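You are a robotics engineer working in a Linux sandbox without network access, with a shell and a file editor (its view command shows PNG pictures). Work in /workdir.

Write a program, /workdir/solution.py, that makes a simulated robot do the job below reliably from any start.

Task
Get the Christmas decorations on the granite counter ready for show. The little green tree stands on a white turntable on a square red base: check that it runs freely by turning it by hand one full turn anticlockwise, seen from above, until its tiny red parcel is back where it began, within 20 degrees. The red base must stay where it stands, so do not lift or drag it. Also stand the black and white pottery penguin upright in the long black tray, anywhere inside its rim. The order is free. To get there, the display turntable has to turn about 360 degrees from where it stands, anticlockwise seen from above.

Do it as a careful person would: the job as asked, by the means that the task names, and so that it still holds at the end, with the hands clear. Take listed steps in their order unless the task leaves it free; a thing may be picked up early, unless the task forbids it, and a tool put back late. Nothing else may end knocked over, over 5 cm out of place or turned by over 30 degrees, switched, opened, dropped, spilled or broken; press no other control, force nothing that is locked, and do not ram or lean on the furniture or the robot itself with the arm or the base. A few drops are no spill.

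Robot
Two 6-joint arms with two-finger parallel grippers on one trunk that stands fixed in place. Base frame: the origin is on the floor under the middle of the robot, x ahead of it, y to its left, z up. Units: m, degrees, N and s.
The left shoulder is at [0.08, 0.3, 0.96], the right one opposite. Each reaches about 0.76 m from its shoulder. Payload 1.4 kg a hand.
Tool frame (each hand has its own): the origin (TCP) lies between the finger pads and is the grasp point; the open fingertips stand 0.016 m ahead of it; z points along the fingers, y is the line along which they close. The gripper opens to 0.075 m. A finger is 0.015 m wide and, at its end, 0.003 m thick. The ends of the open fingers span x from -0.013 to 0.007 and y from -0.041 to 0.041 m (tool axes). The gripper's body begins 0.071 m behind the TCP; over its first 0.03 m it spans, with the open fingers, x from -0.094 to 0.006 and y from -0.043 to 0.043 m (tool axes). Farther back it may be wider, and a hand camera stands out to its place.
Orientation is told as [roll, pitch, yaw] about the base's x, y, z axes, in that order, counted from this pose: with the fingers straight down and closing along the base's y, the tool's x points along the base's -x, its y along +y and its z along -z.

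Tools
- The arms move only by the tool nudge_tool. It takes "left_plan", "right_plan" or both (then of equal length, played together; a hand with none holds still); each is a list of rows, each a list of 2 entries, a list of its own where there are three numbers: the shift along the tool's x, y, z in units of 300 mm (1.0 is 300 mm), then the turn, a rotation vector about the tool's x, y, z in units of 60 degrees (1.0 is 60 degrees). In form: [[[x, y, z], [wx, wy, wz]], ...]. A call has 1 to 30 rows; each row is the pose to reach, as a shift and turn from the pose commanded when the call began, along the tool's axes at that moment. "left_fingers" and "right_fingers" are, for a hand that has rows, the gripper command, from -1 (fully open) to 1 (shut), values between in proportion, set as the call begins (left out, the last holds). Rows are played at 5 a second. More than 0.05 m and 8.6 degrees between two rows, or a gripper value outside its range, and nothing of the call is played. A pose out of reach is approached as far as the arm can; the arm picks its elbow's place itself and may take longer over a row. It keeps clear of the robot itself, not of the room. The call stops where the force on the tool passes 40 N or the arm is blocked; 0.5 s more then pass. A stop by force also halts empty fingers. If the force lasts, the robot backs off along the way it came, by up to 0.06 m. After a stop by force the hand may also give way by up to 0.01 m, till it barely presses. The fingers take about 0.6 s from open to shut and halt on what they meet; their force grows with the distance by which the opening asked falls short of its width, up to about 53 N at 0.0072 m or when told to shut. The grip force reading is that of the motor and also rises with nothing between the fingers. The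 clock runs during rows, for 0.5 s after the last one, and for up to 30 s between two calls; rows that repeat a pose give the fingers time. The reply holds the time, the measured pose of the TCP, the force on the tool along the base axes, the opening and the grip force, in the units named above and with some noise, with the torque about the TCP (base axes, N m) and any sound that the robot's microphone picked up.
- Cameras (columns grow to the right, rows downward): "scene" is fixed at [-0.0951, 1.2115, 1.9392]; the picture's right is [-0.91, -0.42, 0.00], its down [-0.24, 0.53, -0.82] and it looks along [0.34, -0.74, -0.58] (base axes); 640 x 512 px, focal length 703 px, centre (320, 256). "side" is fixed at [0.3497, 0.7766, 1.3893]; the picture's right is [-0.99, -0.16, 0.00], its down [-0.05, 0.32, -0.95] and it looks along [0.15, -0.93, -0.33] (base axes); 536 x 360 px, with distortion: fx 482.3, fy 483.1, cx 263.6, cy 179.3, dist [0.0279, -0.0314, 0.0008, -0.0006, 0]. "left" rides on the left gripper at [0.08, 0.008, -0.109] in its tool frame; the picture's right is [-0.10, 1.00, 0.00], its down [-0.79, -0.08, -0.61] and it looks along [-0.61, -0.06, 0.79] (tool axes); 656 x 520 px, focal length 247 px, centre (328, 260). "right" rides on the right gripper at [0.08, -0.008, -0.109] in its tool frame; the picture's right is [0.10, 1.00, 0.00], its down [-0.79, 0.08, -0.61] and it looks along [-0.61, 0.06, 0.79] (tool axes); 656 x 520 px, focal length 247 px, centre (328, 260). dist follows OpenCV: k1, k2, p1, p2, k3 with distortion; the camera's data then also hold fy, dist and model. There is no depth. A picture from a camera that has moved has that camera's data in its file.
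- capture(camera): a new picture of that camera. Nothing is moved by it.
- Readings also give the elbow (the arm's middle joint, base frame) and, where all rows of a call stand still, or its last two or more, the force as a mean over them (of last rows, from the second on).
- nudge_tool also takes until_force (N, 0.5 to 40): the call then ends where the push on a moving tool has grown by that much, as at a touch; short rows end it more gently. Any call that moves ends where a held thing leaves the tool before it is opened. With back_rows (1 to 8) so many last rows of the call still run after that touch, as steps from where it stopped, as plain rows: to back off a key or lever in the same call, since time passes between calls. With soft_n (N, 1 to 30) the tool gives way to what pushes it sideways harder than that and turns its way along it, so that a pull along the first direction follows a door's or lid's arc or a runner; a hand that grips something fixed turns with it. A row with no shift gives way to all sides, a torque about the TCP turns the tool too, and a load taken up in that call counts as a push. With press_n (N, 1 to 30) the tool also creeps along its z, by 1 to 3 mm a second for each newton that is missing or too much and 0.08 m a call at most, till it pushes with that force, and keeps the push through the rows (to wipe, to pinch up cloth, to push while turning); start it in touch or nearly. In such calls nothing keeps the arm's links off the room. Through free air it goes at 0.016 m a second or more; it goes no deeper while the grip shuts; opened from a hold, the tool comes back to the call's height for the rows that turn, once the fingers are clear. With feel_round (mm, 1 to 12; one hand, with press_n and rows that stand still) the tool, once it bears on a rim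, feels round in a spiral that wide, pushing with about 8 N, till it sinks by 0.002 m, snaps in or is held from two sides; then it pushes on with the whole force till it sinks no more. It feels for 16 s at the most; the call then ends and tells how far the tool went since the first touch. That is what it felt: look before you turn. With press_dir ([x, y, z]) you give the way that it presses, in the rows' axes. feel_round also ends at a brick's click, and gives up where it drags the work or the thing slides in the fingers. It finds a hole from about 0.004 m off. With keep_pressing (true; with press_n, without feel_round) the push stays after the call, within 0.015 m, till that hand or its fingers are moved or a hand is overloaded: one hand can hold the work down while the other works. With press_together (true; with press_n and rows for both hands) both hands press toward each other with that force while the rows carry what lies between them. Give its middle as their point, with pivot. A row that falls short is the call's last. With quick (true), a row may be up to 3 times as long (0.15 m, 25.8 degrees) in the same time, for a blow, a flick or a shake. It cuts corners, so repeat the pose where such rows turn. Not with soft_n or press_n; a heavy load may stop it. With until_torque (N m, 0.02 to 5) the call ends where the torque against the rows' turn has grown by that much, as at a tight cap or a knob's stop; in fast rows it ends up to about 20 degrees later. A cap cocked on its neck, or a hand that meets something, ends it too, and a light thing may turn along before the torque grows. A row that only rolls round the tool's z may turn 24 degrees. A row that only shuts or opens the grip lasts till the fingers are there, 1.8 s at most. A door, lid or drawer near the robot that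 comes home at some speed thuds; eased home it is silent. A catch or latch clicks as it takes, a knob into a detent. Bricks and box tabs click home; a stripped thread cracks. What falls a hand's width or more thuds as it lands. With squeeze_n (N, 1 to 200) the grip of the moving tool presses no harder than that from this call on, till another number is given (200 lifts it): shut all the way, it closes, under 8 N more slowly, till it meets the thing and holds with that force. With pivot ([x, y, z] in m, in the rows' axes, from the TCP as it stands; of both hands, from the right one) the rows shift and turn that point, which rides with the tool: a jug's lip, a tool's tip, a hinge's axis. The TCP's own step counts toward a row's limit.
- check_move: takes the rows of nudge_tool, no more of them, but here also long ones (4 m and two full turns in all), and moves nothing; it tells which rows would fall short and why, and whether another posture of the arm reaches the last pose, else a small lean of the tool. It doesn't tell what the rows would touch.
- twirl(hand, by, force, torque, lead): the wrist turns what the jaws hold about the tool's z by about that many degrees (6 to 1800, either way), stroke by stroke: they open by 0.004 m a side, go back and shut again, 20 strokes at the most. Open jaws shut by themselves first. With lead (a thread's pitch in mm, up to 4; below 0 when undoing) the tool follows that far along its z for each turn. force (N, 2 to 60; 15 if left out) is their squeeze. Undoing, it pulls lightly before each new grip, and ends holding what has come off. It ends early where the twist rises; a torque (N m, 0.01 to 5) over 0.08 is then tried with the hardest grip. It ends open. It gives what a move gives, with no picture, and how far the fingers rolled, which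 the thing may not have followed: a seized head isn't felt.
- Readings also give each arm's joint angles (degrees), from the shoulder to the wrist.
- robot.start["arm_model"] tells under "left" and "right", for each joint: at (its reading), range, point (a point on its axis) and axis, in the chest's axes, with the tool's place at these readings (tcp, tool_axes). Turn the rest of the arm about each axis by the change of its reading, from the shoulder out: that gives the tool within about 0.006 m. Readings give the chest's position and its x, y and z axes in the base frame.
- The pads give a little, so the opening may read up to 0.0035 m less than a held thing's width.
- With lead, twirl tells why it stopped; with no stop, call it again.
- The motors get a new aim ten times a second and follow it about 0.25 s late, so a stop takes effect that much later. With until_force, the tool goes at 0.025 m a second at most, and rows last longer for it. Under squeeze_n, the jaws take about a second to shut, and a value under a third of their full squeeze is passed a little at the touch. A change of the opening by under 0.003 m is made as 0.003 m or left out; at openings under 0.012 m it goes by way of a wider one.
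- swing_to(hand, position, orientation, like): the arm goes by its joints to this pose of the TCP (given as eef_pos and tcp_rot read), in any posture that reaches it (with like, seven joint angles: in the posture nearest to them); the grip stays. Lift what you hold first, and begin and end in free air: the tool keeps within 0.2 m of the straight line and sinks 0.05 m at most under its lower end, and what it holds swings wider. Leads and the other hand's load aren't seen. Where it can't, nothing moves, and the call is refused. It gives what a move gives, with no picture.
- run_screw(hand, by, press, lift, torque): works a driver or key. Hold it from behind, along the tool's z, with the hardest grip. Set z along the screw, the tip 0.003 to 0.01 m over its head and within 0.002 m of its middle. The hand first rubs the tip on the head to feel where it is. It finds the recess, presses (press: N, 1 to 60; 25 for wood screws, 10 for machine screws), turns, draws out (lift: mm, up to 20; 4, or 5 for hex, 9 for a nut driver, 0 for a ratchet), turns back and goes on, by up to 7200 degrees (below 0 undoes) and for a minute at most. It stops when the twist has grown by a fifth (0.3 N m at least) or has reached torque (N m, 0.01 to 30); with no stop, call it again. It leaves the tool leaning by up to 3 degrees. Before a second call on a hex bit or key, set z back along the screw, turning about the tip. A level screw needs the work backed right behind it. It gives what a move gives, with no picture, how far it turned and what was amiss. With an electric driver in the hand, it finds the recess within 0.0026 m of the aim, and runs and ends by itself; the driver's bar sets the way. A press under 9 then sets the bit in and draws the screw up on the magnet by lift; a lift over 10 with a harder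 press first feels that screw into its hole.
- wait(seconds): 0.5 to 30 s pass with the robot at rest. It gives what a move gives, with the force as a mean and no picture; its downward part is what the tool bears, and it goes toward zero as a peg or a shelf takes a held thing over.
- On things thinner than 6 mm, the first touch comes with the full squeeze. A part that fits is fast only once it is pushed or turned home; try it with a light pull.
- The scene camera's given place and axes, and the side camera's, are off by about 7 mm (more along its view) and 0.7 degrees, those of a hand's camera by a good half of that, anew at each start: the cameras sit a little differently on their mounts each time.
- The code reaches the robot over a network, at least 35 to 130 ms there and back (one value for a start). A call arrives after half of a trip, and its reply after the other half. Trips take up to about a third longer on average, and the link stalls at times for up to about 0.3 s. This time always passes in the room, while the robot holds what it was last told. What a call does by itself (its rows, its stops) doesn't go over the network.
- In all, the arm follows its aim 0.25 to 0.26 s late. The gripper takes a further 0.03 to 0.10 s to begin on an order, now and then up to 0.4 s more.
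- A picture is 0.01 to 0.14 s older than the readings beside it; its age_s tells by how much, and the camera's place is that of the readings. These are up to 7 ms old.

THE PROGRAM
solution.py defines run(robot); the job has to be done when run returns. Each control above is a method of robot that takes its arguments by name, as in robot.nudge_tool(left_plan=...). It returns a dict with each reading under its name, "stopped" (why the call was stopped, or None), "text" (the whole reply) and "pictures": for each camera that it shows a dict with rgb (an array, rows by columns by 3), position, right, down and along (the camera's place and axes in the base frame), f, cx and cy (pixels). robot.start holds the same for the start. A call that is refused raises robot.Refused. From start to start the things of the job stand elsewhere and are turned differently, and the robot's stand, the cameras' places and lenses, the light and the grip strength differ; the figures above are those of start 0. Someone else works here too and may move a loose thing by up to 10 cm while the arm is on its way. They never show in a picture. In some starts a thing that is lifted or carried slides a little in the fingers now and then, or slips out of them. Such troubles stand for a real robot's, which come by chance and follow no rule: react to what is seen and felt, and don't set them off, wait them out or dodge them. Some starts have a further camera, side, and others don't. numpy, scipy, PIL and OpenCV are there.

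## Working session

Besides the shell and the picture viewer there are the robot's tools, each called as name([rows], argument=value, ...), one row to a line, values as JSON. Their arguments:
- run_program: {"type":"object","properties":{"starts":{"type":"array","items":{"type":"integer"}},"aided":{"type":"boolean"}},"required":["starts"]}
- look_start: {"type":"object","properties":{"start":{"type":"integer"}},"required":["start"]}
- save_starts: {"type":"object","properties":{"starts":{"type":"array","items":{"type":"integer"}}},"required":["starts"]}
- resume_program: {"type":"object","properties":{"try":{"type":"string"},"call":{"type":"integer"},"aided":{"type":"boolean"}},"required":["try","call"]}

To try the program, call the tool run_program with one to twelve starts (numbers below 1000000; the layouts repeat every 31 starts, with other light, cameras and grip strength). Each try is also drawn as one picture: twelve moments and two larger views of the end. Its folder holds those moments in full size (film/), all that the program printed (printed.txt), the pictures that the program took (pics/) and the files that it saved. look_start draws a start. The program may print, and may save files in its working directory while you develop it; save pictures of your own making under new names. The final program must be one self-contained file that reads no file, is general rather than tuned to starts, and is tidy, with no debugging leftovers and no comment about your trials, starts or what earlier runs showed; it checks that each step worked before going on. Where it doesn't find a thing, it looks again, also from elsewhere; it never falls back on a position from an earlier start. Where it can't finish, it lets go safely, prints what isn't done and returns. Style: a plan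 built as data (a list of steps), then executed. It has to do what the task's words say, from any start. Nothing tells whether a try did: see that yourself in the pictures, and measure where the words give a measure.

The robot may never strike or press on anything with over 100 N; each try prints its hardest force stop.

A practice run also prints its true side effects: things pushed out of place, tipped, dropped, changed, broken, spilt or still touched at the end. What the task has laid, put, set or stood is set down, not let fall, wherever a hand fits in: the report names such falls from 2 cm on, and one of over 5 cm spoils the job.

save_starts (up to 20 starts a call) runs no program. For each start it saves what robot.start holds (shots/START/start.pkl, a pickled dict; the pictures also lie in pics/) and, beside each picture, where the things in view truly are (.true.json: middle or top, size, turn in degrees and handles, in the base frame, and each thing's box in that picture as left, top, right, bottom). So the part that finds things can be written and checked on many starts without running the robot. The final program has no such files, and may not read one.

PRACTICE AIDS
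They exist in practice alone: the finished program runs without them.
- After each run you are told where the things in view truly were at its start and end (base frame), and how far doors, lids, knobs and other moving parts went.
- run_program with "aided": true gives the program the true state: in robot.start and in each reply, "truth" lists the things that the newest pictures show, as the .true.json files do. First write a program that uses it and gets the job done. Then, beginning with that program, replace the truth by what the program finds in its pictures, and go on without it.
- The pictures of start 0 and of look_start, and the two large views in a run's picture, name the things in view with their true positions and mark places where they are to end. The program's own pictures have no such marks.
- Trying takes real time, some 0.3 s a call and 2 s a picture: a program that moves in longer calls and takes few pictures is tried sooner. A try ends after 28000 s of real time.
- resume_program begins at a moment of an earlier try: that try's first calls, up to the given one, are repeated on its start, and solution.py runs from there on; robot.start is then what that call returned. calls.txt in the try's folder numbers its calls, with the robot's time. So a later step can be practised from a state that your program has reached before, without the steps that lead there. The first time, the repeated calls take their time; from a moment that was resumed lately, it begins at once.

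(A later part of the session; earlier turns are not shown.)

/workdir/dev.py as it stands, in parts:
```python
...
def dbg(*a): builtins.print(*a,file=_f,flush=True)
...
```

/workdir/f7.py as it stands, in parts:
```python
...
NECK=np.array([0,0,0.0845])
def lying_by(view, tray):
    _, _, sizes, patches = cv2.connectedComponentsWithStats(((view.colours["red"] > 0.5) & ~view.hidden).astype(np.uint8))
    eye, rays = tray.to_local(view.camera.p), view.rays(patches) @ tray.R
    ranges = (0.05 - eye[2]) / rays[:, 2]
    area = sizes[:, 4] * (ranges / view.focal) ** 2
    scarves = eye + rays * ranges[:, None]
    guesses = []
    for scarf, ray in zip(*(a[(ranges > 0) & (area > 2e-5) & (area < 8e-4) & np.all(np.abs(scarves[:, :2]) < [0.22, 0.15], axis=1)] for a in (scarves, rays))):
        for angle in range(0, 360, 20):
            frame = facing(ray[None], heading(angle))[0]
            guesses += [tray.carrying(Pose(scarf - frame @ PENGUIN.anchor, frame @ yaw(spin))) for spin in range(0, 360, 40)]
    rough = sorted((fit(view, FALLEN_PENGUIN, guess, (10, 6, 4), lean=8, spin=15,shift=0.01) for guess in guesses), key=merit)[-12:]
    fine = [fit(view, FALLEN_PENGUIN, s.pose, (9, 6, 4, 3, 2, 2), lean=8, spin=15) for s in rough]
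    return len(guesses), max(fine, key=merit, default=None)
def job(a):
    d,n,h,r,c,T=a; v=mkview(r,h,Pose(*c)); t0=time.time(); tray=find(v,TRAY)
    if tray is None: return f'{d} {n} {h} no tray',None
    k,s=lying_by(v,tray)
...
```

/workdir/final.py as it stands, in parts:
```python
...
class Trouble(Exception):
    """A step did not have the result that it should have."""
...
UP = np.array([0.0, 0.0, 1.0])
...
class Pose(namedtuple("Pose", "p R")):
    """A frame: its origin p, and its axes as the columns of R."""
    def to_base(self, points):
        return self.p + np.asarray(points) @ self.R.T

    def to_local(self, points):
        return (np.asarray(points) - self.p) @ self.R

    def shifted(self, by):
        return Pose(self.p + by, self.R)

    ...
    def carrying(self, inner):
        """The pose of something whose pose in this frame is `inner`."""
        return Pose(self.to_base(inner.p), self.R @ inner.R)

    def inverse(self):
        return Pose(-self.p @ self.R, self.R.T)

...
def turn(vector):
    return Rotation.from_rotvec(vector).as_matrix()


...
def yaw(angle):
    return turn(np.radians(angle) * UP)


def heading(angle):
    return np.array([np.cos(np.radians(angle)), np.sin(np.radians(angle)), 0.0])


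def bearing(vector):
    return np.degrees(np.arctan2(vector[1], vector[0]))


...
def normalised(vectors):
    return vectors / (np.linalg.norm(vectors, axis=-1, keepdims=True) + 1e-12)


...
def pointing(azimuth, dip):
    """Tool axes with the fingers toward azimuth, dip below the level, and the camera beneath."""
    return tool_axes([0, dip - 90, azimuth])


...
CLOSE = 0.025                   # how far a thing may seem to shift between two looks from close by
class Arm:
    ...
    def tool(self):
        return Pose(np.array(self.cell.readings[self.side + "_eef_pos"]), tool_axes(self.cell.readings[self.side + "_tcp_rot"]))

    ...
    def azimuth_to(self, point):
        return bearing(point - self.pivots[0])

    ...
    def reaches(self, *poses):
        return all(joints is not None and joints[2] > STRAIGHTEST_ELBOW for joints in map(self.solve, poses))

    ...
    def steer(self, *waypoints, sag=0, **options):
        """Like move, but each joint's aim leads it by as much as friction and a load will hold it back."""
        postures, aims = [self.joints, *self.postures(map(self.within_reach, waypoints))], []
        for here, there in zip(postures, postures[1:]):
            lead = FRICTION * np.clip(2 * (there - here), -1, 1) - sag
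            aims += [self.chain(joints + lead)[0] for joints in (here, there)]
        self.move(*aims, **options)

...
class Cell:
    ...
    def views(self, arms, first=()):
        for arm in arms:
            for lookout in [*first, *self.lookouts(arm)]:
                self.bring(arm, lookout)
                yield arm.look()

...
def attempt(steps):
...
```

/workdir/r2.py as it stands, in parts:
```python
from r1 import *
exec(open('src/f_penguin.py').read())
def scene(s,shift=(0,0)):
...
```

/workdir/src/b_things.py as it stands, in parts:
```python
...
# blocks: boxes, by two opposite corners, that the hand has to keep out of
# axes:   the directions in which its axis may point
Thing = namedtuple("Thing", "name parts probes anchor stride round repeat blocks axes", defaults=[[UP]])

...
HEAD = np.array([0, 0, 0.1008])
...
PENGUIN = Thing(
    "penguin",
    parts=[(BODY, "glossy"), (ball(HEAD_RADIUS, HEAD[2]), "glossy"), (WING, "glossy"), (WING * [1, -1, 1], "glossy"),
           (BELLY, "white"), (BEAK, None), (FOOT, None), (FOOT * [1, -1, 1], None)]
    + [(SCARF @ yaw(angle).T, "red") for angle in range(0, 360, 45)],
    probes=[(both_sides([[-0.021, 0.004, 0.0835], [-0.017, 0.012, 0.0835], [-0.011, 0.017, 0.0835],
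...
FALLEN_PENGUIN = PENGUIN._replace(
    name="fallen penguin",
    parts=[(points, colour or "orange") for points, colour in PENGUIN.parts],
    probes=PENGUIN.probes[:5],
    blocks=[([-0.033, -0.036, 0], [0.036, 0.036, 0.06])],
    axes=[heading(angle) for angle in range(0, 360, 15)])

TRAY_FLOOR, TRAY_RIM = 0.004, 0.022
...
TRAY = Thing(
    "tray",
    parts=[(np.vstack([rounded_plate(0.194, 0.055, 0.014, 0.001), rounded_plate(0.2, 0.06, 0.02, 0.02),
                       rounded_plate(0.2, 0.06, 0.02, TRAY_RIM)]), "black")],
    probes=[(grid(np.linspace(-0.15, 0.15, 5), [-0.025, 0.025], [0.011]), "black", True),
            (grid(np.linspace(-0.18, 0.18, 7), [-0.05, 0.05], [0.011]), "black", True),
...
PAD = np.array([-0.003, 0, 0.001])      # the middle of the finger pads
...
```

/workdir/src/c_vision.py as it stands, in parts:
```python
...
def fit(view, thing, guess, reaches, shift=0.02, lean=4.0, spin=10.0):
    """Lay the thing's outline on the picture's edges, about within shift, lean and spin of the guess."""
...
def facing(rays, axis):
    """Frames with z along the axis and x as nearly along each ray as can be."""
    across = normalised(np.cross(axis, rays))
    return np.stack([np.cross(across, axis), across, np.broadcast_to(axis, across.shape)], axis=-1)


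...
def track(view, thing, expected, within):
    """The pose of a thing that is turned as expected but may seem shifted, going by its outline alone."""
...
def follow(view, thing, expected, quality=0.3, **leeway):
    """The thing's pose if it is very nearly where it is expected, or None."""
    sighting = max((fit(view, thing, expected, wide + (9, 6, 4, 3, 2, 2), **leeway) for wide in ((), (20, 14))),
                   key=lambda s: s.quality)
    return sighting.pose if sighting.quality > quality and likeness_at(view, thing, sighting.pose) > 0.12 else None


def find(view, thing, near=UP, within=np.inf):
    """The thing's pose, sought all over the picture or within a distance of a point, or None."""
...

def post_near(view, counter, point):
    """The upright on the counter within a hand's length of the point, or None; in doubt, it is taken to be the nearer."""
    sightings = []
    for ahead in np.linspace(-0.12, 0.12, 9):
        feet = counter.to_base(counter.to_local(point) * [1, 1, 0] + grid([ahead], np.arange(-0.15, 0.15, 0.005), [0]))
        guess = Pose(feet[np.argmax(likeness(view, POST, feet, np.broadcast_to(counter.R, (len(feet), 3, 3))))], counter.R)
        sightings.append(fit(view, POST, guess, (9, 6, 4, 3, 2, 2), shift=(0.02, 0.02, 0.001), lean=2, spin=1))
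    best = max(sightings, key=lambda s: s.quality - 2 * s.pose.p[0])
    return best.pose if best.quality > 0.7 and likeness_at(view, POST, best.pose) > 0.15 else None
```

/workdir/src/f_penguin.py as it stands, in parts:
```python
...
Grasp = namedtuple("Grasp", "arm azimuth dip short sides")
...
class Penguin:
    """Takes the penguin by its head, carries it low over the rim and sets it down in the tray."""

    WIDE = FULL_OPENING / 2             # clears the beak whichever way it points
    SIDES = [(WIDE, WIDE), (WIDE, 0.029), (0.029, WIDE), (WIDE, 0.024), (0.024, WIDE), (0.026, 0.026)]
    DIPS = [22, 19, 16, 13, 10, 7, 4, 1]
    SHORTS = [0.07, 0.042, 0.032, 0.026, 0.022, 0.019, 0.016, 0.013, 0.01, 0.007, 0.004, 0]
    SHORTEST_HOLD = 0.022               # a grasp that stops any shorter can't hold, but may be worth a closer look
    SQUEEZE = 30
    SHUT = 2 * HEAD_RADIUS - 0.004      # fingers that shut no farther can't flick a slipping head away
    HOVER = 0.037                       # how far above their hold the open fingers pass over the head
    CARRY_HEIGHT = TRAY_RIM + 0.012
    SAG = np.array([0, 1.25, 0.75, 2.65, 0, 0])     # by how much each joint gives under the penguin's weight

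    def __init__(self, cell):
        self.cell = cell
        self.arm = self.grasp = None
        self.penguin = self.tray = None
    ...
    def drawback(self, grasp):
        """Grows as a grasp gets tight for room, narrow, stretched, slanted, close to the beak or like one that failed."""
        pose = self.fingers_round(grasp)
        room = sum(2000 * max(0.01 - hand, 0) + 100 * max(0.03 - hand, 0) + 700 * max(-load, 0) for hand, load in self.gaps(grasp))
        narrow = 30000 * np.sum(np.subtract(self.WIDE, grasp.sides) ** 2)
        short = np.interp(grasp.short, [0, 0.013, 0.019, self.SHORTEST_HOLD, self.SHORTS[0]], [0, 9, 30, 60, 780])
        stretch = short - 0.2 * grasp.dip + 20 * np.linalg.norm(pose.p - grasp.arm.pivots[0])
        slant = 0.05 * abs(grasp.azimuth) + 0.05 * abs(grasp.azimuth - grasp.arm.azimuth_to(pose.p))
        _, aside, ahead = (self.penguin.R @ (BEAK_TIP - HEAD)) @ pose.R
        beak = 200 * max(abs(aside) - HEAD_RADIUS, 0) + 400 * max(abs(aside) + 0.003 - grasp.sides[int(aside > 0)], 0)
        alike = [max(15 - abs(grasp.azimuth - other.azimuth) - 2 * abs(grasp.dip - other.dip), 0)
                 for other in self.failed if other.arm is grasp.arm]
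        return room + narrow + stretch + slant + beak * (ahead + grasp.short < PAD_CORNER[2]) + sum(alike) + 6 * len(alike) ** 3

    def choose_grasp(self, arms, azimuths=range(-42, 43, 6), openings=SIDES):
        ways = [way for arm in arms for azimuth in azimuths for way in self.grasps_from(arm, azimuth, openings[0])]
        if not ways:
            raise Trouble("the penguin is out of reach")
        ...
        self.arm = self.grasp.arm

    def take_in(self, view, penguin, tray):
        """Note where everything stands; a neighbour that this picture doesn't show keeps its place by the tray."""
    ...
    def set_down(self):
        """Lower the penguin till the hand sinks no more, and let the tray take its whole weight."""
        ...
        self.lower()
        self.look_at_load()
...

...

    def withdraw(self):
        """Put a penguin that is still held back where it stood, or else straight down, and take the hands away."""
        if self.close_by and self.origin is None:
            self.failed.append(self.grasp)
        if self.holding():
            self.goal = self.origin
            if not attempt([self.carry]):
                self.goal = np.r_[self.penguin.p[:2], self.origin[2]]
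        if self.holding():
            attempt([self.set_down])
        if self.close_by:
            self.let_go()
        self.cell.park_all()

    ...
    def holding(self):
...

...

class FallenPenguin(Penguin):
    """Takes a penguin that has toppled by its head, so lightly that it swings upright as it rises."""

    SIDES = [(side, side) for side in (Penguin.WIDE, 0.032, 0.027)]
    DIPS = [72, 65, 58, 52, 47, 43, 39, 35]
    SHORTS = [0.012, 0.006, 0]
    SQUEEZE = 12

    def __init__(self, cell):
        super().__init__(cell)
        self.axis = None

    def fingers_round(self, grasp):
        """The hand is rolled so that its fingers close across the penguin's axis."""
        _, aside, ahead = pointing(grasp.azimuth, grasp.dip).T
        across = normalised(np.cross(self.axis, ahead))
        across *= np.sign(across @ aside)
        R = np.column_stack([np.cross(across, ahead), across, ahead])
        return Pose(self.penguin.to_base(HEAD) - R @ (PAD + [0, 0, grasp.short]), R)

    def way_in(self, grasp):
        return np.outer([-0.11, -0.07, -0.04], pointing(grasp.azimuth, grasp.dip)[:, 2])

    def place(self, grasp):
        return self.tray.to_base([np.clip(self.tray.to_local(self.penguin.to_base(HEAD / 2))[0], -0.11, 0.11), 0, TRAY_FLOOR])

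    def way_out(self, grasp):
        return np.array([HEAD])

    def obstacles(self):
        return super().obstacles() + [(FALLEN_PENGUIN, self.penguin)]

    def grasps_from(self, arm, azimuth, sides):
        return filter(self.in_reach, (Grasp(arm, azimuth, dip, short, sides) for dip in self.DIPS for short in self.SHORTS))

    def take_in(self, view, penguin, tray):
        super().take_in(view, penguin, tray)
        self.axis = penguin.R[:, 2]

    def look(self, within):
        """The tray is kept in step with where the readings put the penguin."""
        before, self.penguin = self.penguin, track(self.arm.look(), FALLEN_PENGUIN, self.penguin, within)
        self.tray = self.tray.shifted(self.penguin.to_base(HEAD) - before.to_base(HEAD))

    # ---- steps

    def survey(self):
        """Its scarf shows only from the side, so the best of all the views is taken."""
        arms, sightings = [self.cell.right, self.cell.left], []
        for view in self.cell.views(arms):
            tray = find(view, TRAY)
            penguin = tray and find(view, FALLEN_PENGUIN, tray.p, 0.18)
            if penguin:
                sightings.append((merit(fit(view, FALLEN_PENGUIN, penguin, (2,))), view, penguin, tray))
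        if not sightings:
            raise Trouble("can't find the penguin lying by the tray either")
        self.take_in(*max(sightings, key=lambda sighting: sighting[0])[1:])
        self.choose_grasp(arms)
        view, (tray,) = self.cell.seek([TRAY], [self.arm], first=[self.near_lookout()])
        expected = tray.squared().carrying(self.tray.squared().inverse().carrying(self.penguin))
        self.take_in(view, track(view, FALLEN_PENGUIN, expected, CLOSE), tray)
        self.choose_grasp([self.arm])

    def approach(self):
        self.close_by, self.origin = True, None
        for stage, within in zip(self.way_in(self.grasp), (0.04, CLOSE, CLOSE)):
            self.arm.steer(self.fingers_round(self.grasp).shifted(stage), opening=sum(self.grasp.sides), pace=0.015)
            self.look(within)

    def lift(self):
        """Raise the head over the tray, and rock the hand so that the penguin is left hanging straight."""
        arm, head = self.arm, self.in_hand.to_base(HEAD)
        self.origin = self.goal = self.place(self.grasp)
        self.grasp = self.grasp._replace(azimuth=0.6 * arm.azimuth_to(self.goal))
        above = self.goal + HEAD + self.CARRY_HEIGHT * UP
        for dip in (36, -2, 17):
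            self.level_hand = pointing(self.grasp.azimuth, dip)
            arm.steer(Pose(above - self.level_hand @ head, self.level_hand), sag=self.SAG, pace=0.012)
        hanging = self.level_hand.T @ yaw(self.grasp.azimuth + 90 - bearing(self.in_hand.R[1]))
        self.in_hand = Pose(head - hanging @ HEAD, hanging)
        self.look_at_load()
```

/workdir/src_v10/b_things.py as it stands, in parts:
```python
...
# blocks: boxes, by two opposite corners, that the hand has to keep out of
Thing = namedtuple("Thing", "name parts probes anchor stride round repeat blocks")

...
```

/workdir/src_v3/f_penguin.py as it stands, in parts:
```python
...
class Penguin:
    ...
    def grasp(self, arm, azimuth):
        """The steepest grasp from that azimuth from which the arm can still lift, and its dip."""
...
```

View /tmp/m.png

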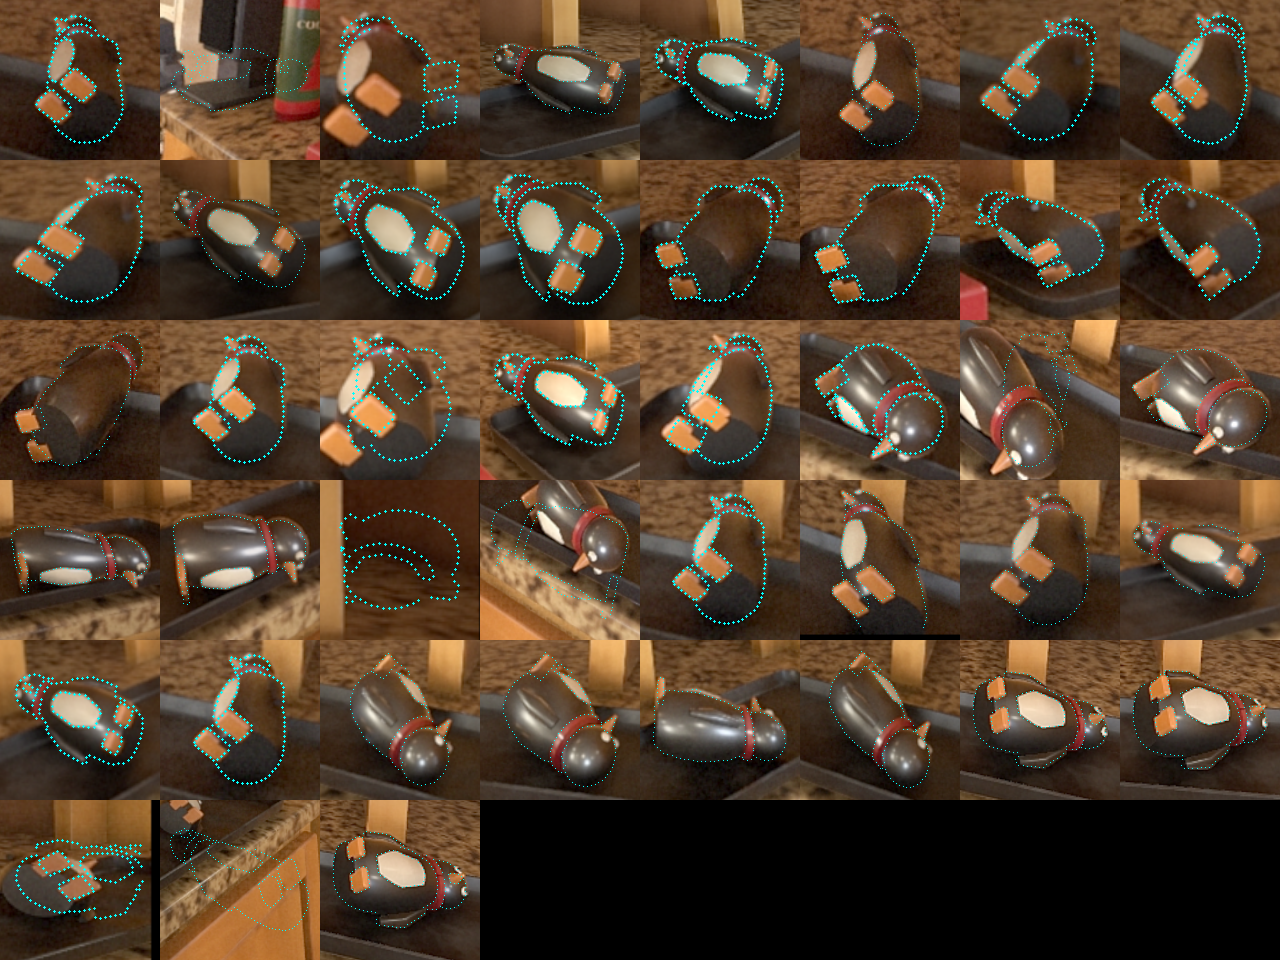

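```bash
cd /workdir && cp -r src src_v11 && python - <<'E'
import re
def sub(f,a,b):
    s=open(f).read(); assert s.count(a)==1,(f,a,s.count(a)); open(f,'w').write(s.replace(a,b))
B,C,F='src/b_things.py','src/c_vision.py','src/f_penguin.py'
sub(B,'''# axes:   the directions in which its axis may point
Thing = namedtuple("Thing", "name parts probes anchor stride round repeat blocks axes", defaults=[[UP]])''','''Thing = namedtuple("Thing", "name parts probes anchor stride round repeat blocks")''')
sub(B,'''    parts=[(points, colour or "orange") for points, colour in PENGUIN.parts],
    probes=PENGUIN.probes[:5],
    blocks=[([-0.033, -0.036, 0], [0.036, 0.036, 0.06])],
    axes=[heading(angle) for angle in range(0, 360, 15)])''','''    parts=[(points, colour or "orange") for points, colour in PENGUIN.parts],
    blocks=[([-0.033, -0.036, 0], [0.036, 0.036, 0.06])])''')
sub(C,'''    choices = [facing(rays[ray], axis) for axis in thing.axes] if thing.round else \\
''','''    choices = [facing(rays[ray], UP)] if thing.round else \\
''')
sub(C,'''def post_near(view''','''def lying_by(view, tray):
    """The penguin lying in or by the tray, or None; it is sought in every direction from the largest patches of scarf."""
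    _, _, sizes, patches = cv2.connectedComponentsWithStats(((view.colours["red"] > 0.5) & ~view.hidden).astype(np.uint8))
    eye, rays = tray.to_local(view.camera.p), view.rays(patches) @ tray.R
    ranges = (0.05 - eye[2]) / rays[:, 2]
    scarves, areas = eye + rays * ranges[:, None], sizes[:, cv2.CC_STAT_AREA] * (ranges / view.focal) ** 2
    likely = (ranges > 0) & (areas < 0.001) & np.all(np.abs(scarves[:, :2]) < [0.22, 0.15], axis=1)
    frames = [(scarves[k], facing(rays[k], heading(angle)))
              for k in sorted(np.flatnonzero(likely), key=areas.item)[-3:] for angle in range(0, 360, 20)]
    guesses = [tray.carrying(Pose(scarf - R @ PENGUIN.anchor, R @ yaw(spin))) for scarf, R in frames for spin in range(0, 360, 40)]
    rough = sorted((fit(view, FALLEN_PENGUIN, guess, (10, 6, 4), shift=0.01, lean=8, spin=15) for guess in guesses), key=merit)
    fine = [fit(view, FALLEN_PENGUIN, sighting.pose, (9, 6, 4, 3, 2, 2), lean=8, spin=15) for sighting in rough[-12:]]
    fine = [sighting for sighting in fine if sighting.quality > 0.52]
    return max(fine, key=merit).pose if fine else None


def post_near(view''')
sub(F,'''    SQUEEZE = 30
''','''    BEAK_COST = 200                     # how much it counts against a grasp that a finger would bear on the beak
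    SQUEEZE = 30
''')
sub(F,"beak = 200 * max(","beak = self.BEAK_COST * max(")
sub(F,'''    def withdraw(self):
        """Put a penguin that is still held back where it stood, or else straight down, and take the hands away."""
        if self.close_by and self.origin is None:
            self.failed.append(self.grasp)
        if self.holding():
            self.goal = self.origin
            if not attempt([self.carry]):
                self.goal = np.r_[self.penguin.p[:2], self.origin[2]]
        if self.holding():
            attempt([self.set_down])
        if self.close_by:
''','''    def put_back(self):
        """Set the penguin down where it stood, or else straight below."""
        self.goal = self.origin
        if not attempt([self.carry]):
            self.goal = np.r_[self.penguin.p[:2], self.origin[2]]
        if self.holding():
            self.set_down()

    def withdraw(self):
        if self.close_by and self.origin is None:
            self.failed.append(self.grasp)
        if self.holding():
            attempt([self.put_back])
        if self.close_by:
''')
s=open(F).read(); i=s.index('class FallenPenguin')
s=s[:i]+'''class FallenPenguin(Penguin):
    """Takes a penguin that has toppled by its head, so lightly that it swings upright as it rises."""

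    SIDES = [(side, side) for side in (Penguin.WIDE, 0.032, 0.027)]
    DIPS = [72, 65, 58, 52, 47, 43, 39, 35]
    SHORTS = [0.012, 0.006, 0]
    BEAK_COST = 1500
    SQUEEZE = 12

    def __init__(self, cell):
        super().__init__(cell)
        self.axis = None

    # ---- choosing the grasp

    def fingers_round(self, grasp):
        """The hand is rolled so that its fingers close across the penguin's axis."""
        _, aside, ahead = pointing(grasp.azimuth, grasp.dip).T
        across = normalised(np.cross(self.axis, ahead))
        across *= np.sign(across @ aside)
        R = np.column_stack([np.cross(across, ahead), across, ahead])
        return Pose(self.penguin.to_base(HEAD) - R @ (PAD + [0, 0, grasp.short]), R)

    def way_in(self, grasp):
        return np.outer([-0.09, -0.065, -0.04], pointing(grasp.azimuth, grasp.dip)[:, 2])

    def place(self, grasp):
        return self.tray.to_base([np.clip(self.tray.to_local(self.penguin.to_base(HEAD / 2))[0], -0.11, 0.11), 0, TRAY_FLOOR])

    def way_out(self, grasp):
        return np.array([HEAD])

    def obstacles(self):
        return super().obstacles() + [(FALLEN_PENGUIN, self.penguin)]

    def grasps_from(self, arm, azimuth, sides):
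        grasps = (Grasp(arm, azimuth, dip, short, sides) for dip in self.DIPS for short in self.SHORTS)
        return [grasp for grasp in filter(self.in_reach, grasps)
                if arm.reaches(self.fingers_round(grasp).shifted(self.way_in(grasp)[1]))]

    def look_over(self, arms, first=()):
        for view in self.cell.views(arms, first):
            tray = find(view, TRAY)
            penguin = tray and lying_by(view, tray)
            if penguin:
                self.axis = penguin.R[:, 2]
                self.take_in(view, penguin, tray)
                return self.choose_grasp(arms)
        raise Trouble("can't find the penguin lying by the tray either")

    def look(self, within):
        """The tray is kept in step with where the readings put the penguin."""
        before, self.penguin = self.penguin, track(self.arm.look(), FALLEN_PENGUIN, self.penguin, within)
        self.tray = self.tray.shifted(self.penguin.to_base(HEAD) - before.to_base(HEAD))

    # ---- steps

    def approach(self):
        self.close_by, self.origin = True, None
        for stage, within in zip(self.way_in(self.grasp), (0.04, CLOSE, CLOSE)):
            self.arm.steer(self.fingers_round(self.grasp).shifted(stage), opening=sum(self.grasp.sides), pace=0.015)
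            self.look(within)

    def lift(self):
        """Raise the head over the tray, and rock the hand so that the penguin is left hanging straight."""
        arm, head, place = self.arm, self.in_hand.to_base(HEAD), self.place(self.grasp)
        azimuth, self.origin = 0.6 * arm.azimuth_to(place), None
        for dip in (36, -2, 17):
            R = pointing(azimuth, dip)
            arm.steer(Pose(place + HEAD + self.CARRY_HEIGHT * UP - R @ head, R), sag=self.SAG, pace=0.012)
        upright = R.T @ yaw(azimuth + 90 - bearing(self.in_hand.R[1]))
        hanging = follow(arm.look(), PENGUIN, arm.tool.carrying(Pose(head - upright @ HEAD, upright)), lean=10)
        if hanging is None:
            raise Trouble("the penguin doesn't swing upright")
        self.in_hand = arm.tool.inverse().carrying(hanging)
        self.level_hand = turn(np.cross(hanging.R[:, 2], UP)) @ arm.tool.R
        self.grasp, self.origin, self.goal = self.grasp._replace(azimuth=azimuth), place, place

    def put_back(self):
        """A penguin that hasn't swung upright is laid down as it lay."""
        if self.origin is not None:
            return super().put_back()
        hold = self.fingers_round(self.grasp)
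        self.arm.steer(hold.shifted(0.06 * UP), hold, sag=self.SAG, pace=0.012)


'''
open(F,'w').write(s)
E
cat >> dev.py <<'E'
_lying=lying_by
def lying_by(view,tray):
    p=_lying(view,tray); T=_TRUTH.get('pottery penguin',{})
    dbg('    lying NONE' if p is None else f"    lying c {p.to_base([0,0,.06])} axis {bearing(p.R[:,2]):.0f} tilt {np.degrees(np.arccos(p.R[2,2])):.0f} q {fit(view,FALLEN_PENGUIN,p,(2,)).quality:.2f}",'| true',T.get('centre'),T.get('tilt')); return p
E
sh mk.sh xx.py; grep -n "def facing" -A5 src/c_vision.py
```

```text
158:def facing(rays, axis):
159-    """Frames with z along the axis and x as nearly along each ray as can be."""
160-    across = normalised(np.cross(axis, rays))
161-    return np.stack([np.cross(across, axis), across, np.broadcast_to(axis, across.shape)], axis=-1)
162-
163-
```

resume_program(try="040_start234", call=20, aided=true)

```text
start 234: the program ran to its end; ended at 371 s after 83 calls; force stops 0; side effects: none; picture: runs/064_start234/film.png
truly, at the start (base frame, m): display turntable middle [0.55, 0.177, 1.014], turned to 0.0 degrees (shut 0.0, open 360.0); pottery penguin middle [0.648, -0.118, 0.994], turned -120.0 degrees; black tray top [0.55, -0.137, 0.938], turned -90.0 degrees; turning display switch middle [0.545, 0.241, 0.958], slid to 0.0 (shut 0.0, open 0.01); turning tree display middle [0.55, 0.178, 0.959], turned -90.0 degrees; long black tray middle [0.55, -0.137, 0.945], turned -90.0 degrees; large pine cone middle [0.395, -0.585, 1.011], turned -90.0 degrees; tall cookie tin middle [0.6, 0.423, 1.048], turned -90.0 degrees; left christmas stocking middle [0.212, -0.538, 0.558], its own corners [[0.249, -0.442, 0.457], [0.196, -0.58, 0.342], [0.167, -0.652, 0.735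], [0.212, -0.538, 0.821]], 20% lying open; cookie tin lid middle [0.6, 0.423, 1.155], turned -90.0 degrees; near cupboard left door middle [0.493, 0.398, 0.509], turned to 0.0 degrees (shut 0.0, open 88.0)
truly, at the end (base frame, m): display turntable middle [0.55, 0.177, 1.014], turned to 0.0 degrees (shut 0.0, open 360.0); pottery penguin middle [0.545, -0.113, 0.998], turned -115.0 degrees; black tray top [0.55, -0.137, 0.938], turned -90.0 degrees; turning display switch middle [0.545, 0.241, 0.958], slid to 0.0 (shut 0.0, open 0.01); long black tray middle [0.55, -0.137, 0.945], turned -90.0 degrees; turning tree display middle [0.55, 0.178, 0.959], turned -90.0 degrees; tall cookie tin middle [0.6, 0.423, 1.048], turned -90.0 degrees; cookie tin lid middle [0.6, 0.423, 1.155], turned -90.0 degrees; large pine cone middle [0.395, -0.585, 1.011], turned -90.0 degrees
truly, parts that move: display turntable turns from 0 (shut) to 360 (open) degrees: 0 at the start, 0 to 0 on the way, 0 at the end; turning display switch slides from 0 (shut) to 10 (open) mm: 0 at the start, 0 to 0 on the way, 0 at the end; near cupboard left door turns from 0 (shut) to 88 (open) degrees: 0 at the start, 0 to 0 on the way, 0 at the end
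Survey: can't find the penguin and the tray.
Lift: the right arm fell short (stopped in row 7 (right hand): the held thing left the tool; the commanded pose is now the measured one).
Put back: the right arm can't reach where it has to go.
Survey: can't find the penguin and the tray.
The penguin stands in the tray, 5 mm from its middle line.
```

resume_program(try="048_start67", call=50, aided=true)

```text
start 67: the program ran to its end; ended at 697 s after 137 calls; force stops 0; side effects: penguin figurine tipped; penguin figurine was dropped, not set down; picture: runs/065_start67/film.png
truly, at the start (base frame, m): display turntable middle [0.55, 0.257, 1.014], turned to 0.0 degrees (shut 0.0, open 360.0); pottery penguin middle [0.683, -0.006, 0.994], turned -171.0 degrees; black tray top [0.55, -0.057, 0.938], turned -90.0 degrees; left stocking holder middle [0.245, -0.49, 0.893], turned -90.0 degrees; turning display switch middle [0.545, 0.321, 0.958], slid to 0.0 (shut 0.0, open 0.01); turning tree display middle [0.55, 0.258, 0.959], turned -90.0 degrees; stocking loop middle [0.21, -0.491, 0.844], turned -91.0 degrees; long black tray middle [0.55, -0.057, 0.945], turned -90.0 degrees; tall cookie tin middle [0.6, 0.503, 1.048], turned -90.0 degrees; left christmas stocking middle [0.212, -0.488, 0.558], its own corners [[0.249, -0.392, 0.457], [0.196, -0.53, 0.342], [0.167, -0.602, 0.735], [0.212, -0.488, 0.821]], 20% lying open; near cupboard left door middle [0.493, 0.448, 0.509], turned to 0.0 degrees (shut 0.0, open 88.0)
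truly, at the end (base frame, m): display turntable middle [0.55, 0.257, 1.014], turned to 0.0 degrees (shut 0.0, open 360.0); pottery penguin middle [0.521, -0.146, 0.977], turned 78.0 degrees; black tray top [0.557, -0.057, 0.938], turned -92.0 degrees; turning tree display middle [0.55, 0.258, 0.959], turned -90.0 degrees; turning display switch middle [0.545, 0.321, 0.958], slid to 0.0 (shut 0.0, open 0.01); left stocking holder middle [0.245, -0.49, 0.893], turned -90.0 degrees; long black tray middle [0.557, -0.057, 0.945], turned -92.0 degrees; stocking loop middle [0.21, -0.491, 0.844], turned -91.0 degrees; tall cookie tin middle [0.6, 0.503, 1.048], turned -90.0 degrees; cookie tin lid middle [0.6, 0.503, 1.155], turned -90.0 degrees
truly, parts that move: display turntable turns from 0 (shut) to 360 (open) degrees: 0 at the start, 0 to 0 on the way, 0 at the end; turning display switch slides from 0 (shut) to 10 (open) mm: 0 at the start, 0 to 0 on the way, 0 at the end; near cupboard left door turns from 0 (shut) to 88 (open) degrees: 0 at the start, 0 to 0 on the way, 0 at the end
Survey: can't find the penguin and the tray.
Lift: the penguin doesn't swing upright.
Survey: can't find the penguin and the tray.
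Lift: the right arm fell short (stopped in row 23 (right hand): the held thing left the tool; the commanded pose is now the measured one).
Survey: can't find the penguin and the tray.
Approach: the right arm can't reach where it has to go.
Survey: can't find the penguin and the tray.
Reach head: the fallen penguin is no longer where it was.
Not done: stand the penguin in the tray.
```

resume_program(try="038_start228", call=67, aided=true)

```text
start 228: the program ran to its end; ended at 328 s after 49 calls; force stops 0; side effects: none; picture: runs/066_start228/film.png
truly, at the start (base frame, m): display turntable middle [0.55, 0.069, 1.014], turned to 0.0 degrees (shut 0.0, open 360.0); pottery penguin middle [0.673, -0.154, 0.994], turned -163.0 degrees; black tray top [0.55, -0.245, 0.938], turned -90.0 degrees; long black tray middle [0.55, -0.245, 0.945], turned -90.0 degrees; turning display switch middle [0.545, 0.133, 0.958], slid to 0.0 (shut 0.0, open 0.01); tall cookie tin middle [0.6, 0.315, 1.048], turned -90.0 degrees; turning tree display middle [0.55, 0.07, 0.959], turned -90.0 degrees; cookie tin lid middle [0.6, 0.315, 1.155], turned -90.0 degrees; near cupboard right door middle [0.493, -0.27, 0.509], turned to 0.0 degrees (shut 0.0, open 88.0); near cupboard left door middle [0.493, 0.248, 0.509], turned to 0.0 degrees (shut 0.0, open 88.0)
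truly, at the end (base frame, m): display turntable middle [0.551, 0.069, 1.014], turned to 360.6 degrees (shut 0.0, open 360.0); pottery penguin middle [0.543, -0.259, 0.998], turned -60.0 degrees; black tray top [0.552, -0.245, 0.938], turned -90.0 degrees; long black tray middle [0.552, -0.245, 0.945], turned -90.0 degrees; turning display switch middle [0.545, 0.133, 0.958], slid to 0.0 (shut 0.0, open 0.01); tall cookie tin middle [0.6, 0.315, 1.048], turned -90.0 degrees; turning tree display middle [0.55, 0.07, 0.959], turned -90.0 degrees; cookie tin lid middle [0.6, 0.315, 1.155], turned -90.0 degrees
truly, parts that move: display turntable turns from 0 (shut) to 360 (open) degrees: 0 at the start, 0 to 360.6 on the way, 360.6 at the end; turning display switch slides from 0 (shut) to 10 (open) mm: 0 at the start, 0 to 0 on the way, 0 at the end; near cupboard right door turns from 0 (shut) to 88 (open) degrees: 0 at the start, 0 to 0 on the way, 0 at the end; near cupboard left door turns from 0 (shut) to 88 (open) degrees: 0 at the start, 0 to 0 on the way, 0 at the end
Survey: can't find the penguin and the tray.
The penguin stands in the tray, 7 mm from its middle line.
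```

resume_program(try="053_start11", call=45, aided=true)

```text
start 11: the program ran to its end; ended at 426 s after 89 calls; force stops 0; side effects: none; picture: runs/067_start11/film.png
truly, at the start (base frame, m): display turntable middle [0.55, 0.069, 1.014], turned to 0.0 degrees (shut 0.0, open 360.0); pottery penguin middle [0.673, -0.154, 0.994], turned -163.0 degrees; black tray top [0.55, -0.245, 0.938], turned -90.0 degrees; long black tray middle [0.55, -0.245, 0.945], turned -90.0 degrees; turning display switch middle [0.545, 0.133, 0.958], slid to 0.0 (shut 0.0, open 0.01); tall cookie tin middle [0.6, 0.315, 1.048], turned -90.0 degrees; turning tree display middle [0.55, 0.07, 0.959], turned -90.0 degrees; left stocking holder middle [0.245, -0.69, 0.893], turned -90.0 degrees; cookie tin lid middle [0.6, 0.315, 1.155], turned -90.0 degrees; stocking loop middle [0.21, -0.691, 0.844], turned -91.0 degrees; near cupboard right door middle [0.493, -0.27, 0.509], turned to 0.0 degrees (shut 0.0, open 88.0); near cupboard left door middle [0.493, 0.248, 0.509], turned to 0.0 degrees (shut 0.0, open 88.0)
truly, at the end (base frame, m): display turntable middle [0.55, 0.069, 1.014], turned to 0.0 degrees (shut 0.0, open 360.0); pottery penguin middle [0.553, -0.193, 0.998], turned -83.0 degrees; black tray top [0.552, -0.245, 0.938], turned -90.0 degrees; long black tray middle [0.552, -0.245, 0.945], turned -90.0 degrees; turning display switch middle [0.545, 0.133, 0.958], slid to 0.0 (shut 0.0, open 0.01); tall cookie tin middle [0.6, 0.315, 1.048], turned -90.0 degrees; turning tree display middle [0.55, 0.07, 0.959], turned -90.0 degrees; cookie tin lid middle [0.6, 0.315, 1.155], turned -90.0 degrees
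truly, parts that move: display turntable turns from 0 (shut) to 360 (open) degrees: 0 at the start, 0 to 0 on the way, 0 at the end; turning display switch slides from 0 (shut) to 10 (open) mm: 0 at the start, 0 to 0 on the way, 0 at the end; near cupboard right door turns from 0 (shut) to 88 (open) degrees: 0 at the start, 0 to 0 on the way, 0 at the end; near cupboard left door turns from 0 (shut) to 88 (open) degrees: 0 at the start, 0 to 0 on the way, 0 at the end
Survey: can't find the penguin and the tray.
Lift: the penguin doesn't swing upright.
Put back: the right arm can't reach where it has to go.
Survey: can't find the penguin and the tray.
The penguin stands in the tray, 3 mm from its middle line.
```

resume_program(try="053_start3", call=45, aided=true)

```text
start 3: the program ran to its end; ended at 618 s after 127 calls; force stops 0; side effects: none; picture: runs/068_start3/film.png
truly, at the start (base frame, m): display turntable middle [0.55, 0.301, 1.014], turned to 0.0 degrees (shut 0.0, open 360.0); pottery penguin middle [0.669, 0.001, 0.994], turned -107.0 degrees; black tray top [0.55, -0.013, 0.938], turned -90.0 degrees; turning tree display middle [0.55, 0.302, 0.959], turned -90.0 degrees; turning display switch middle [0.545, 0.365, 0.958], slid to 0.0 (shut 0.0, open 0.01); long black tray middle [0.55, -0.013, 0.945], turned -90.0 degrees; left christmas stocking middle [0.212, -0.538, 0.558], its own corners [[0.249, -0.442, 0.457], [0.196, -0.58, 0.342], [0.167, -0.652, 0.735], [0.212, -0.538, 0.821]], 20% lying open; tall cookie tin middle [0.6, 0.547, 1.048], turned -90.0 degrees; near cupboard left door middle [0.493, 0.398, 0.509], turned to 0.0 degrees (shut 0.0, open 88.0)
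truly, at the end (base frame, m): display turntable middle [0.55, 0.301, 1.014], turned to 0.0 degrees (shut 0.0, open 360.0); pottery penguin middle [0.544, -0.014, 0.998], turned -103.0 degrees; black tray top [0.551, -0.013, 0.938], turned -90.0 degrees; turning tree display middle [0.55, 0.302, 0.959], turned -90.0 degrees; turning display switch middle [0.545, 0.365, 0.958], slid to 0.0 (shut 0.0, open 0.01); long black tray middle [0.551, -0.013, 0.945], turned -90.0 degrees; tall cookie tin middle [0.6, 0.547, 1.048], turned -90.0 degrees; cookie tin lid middle [0.6, 0.547, 1.155], turned -90.0 degrees
truly, parts that move: display turntable turns from 0 (shut) to 360 (open) degrees: 0 at the start, 0 to 0 on the way, 0 at the end; turning display switch slides from 0 (shut) to 10 (open) mm: 0 at the start, 0 to 0 on the way, 0 at the end; near cupboard left door turns from 0 (shut) to 88 (open) degrees: 0 at the start, 0 to 0 on the way, 0 at the end
Survey: can't find the penguin and the tray.
Lift: the left arm fell short (stopped in row 12 (left hand): the held thing left the tool; the commanded pose is now the measured one).
Survey: can't find the penguin and the tray.
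Reach head: the fallen penguin is no longer where it was.
Survey: can't find the penguin and the tray.
The penguin stands in the tray, 6 mm from its middle line.
```

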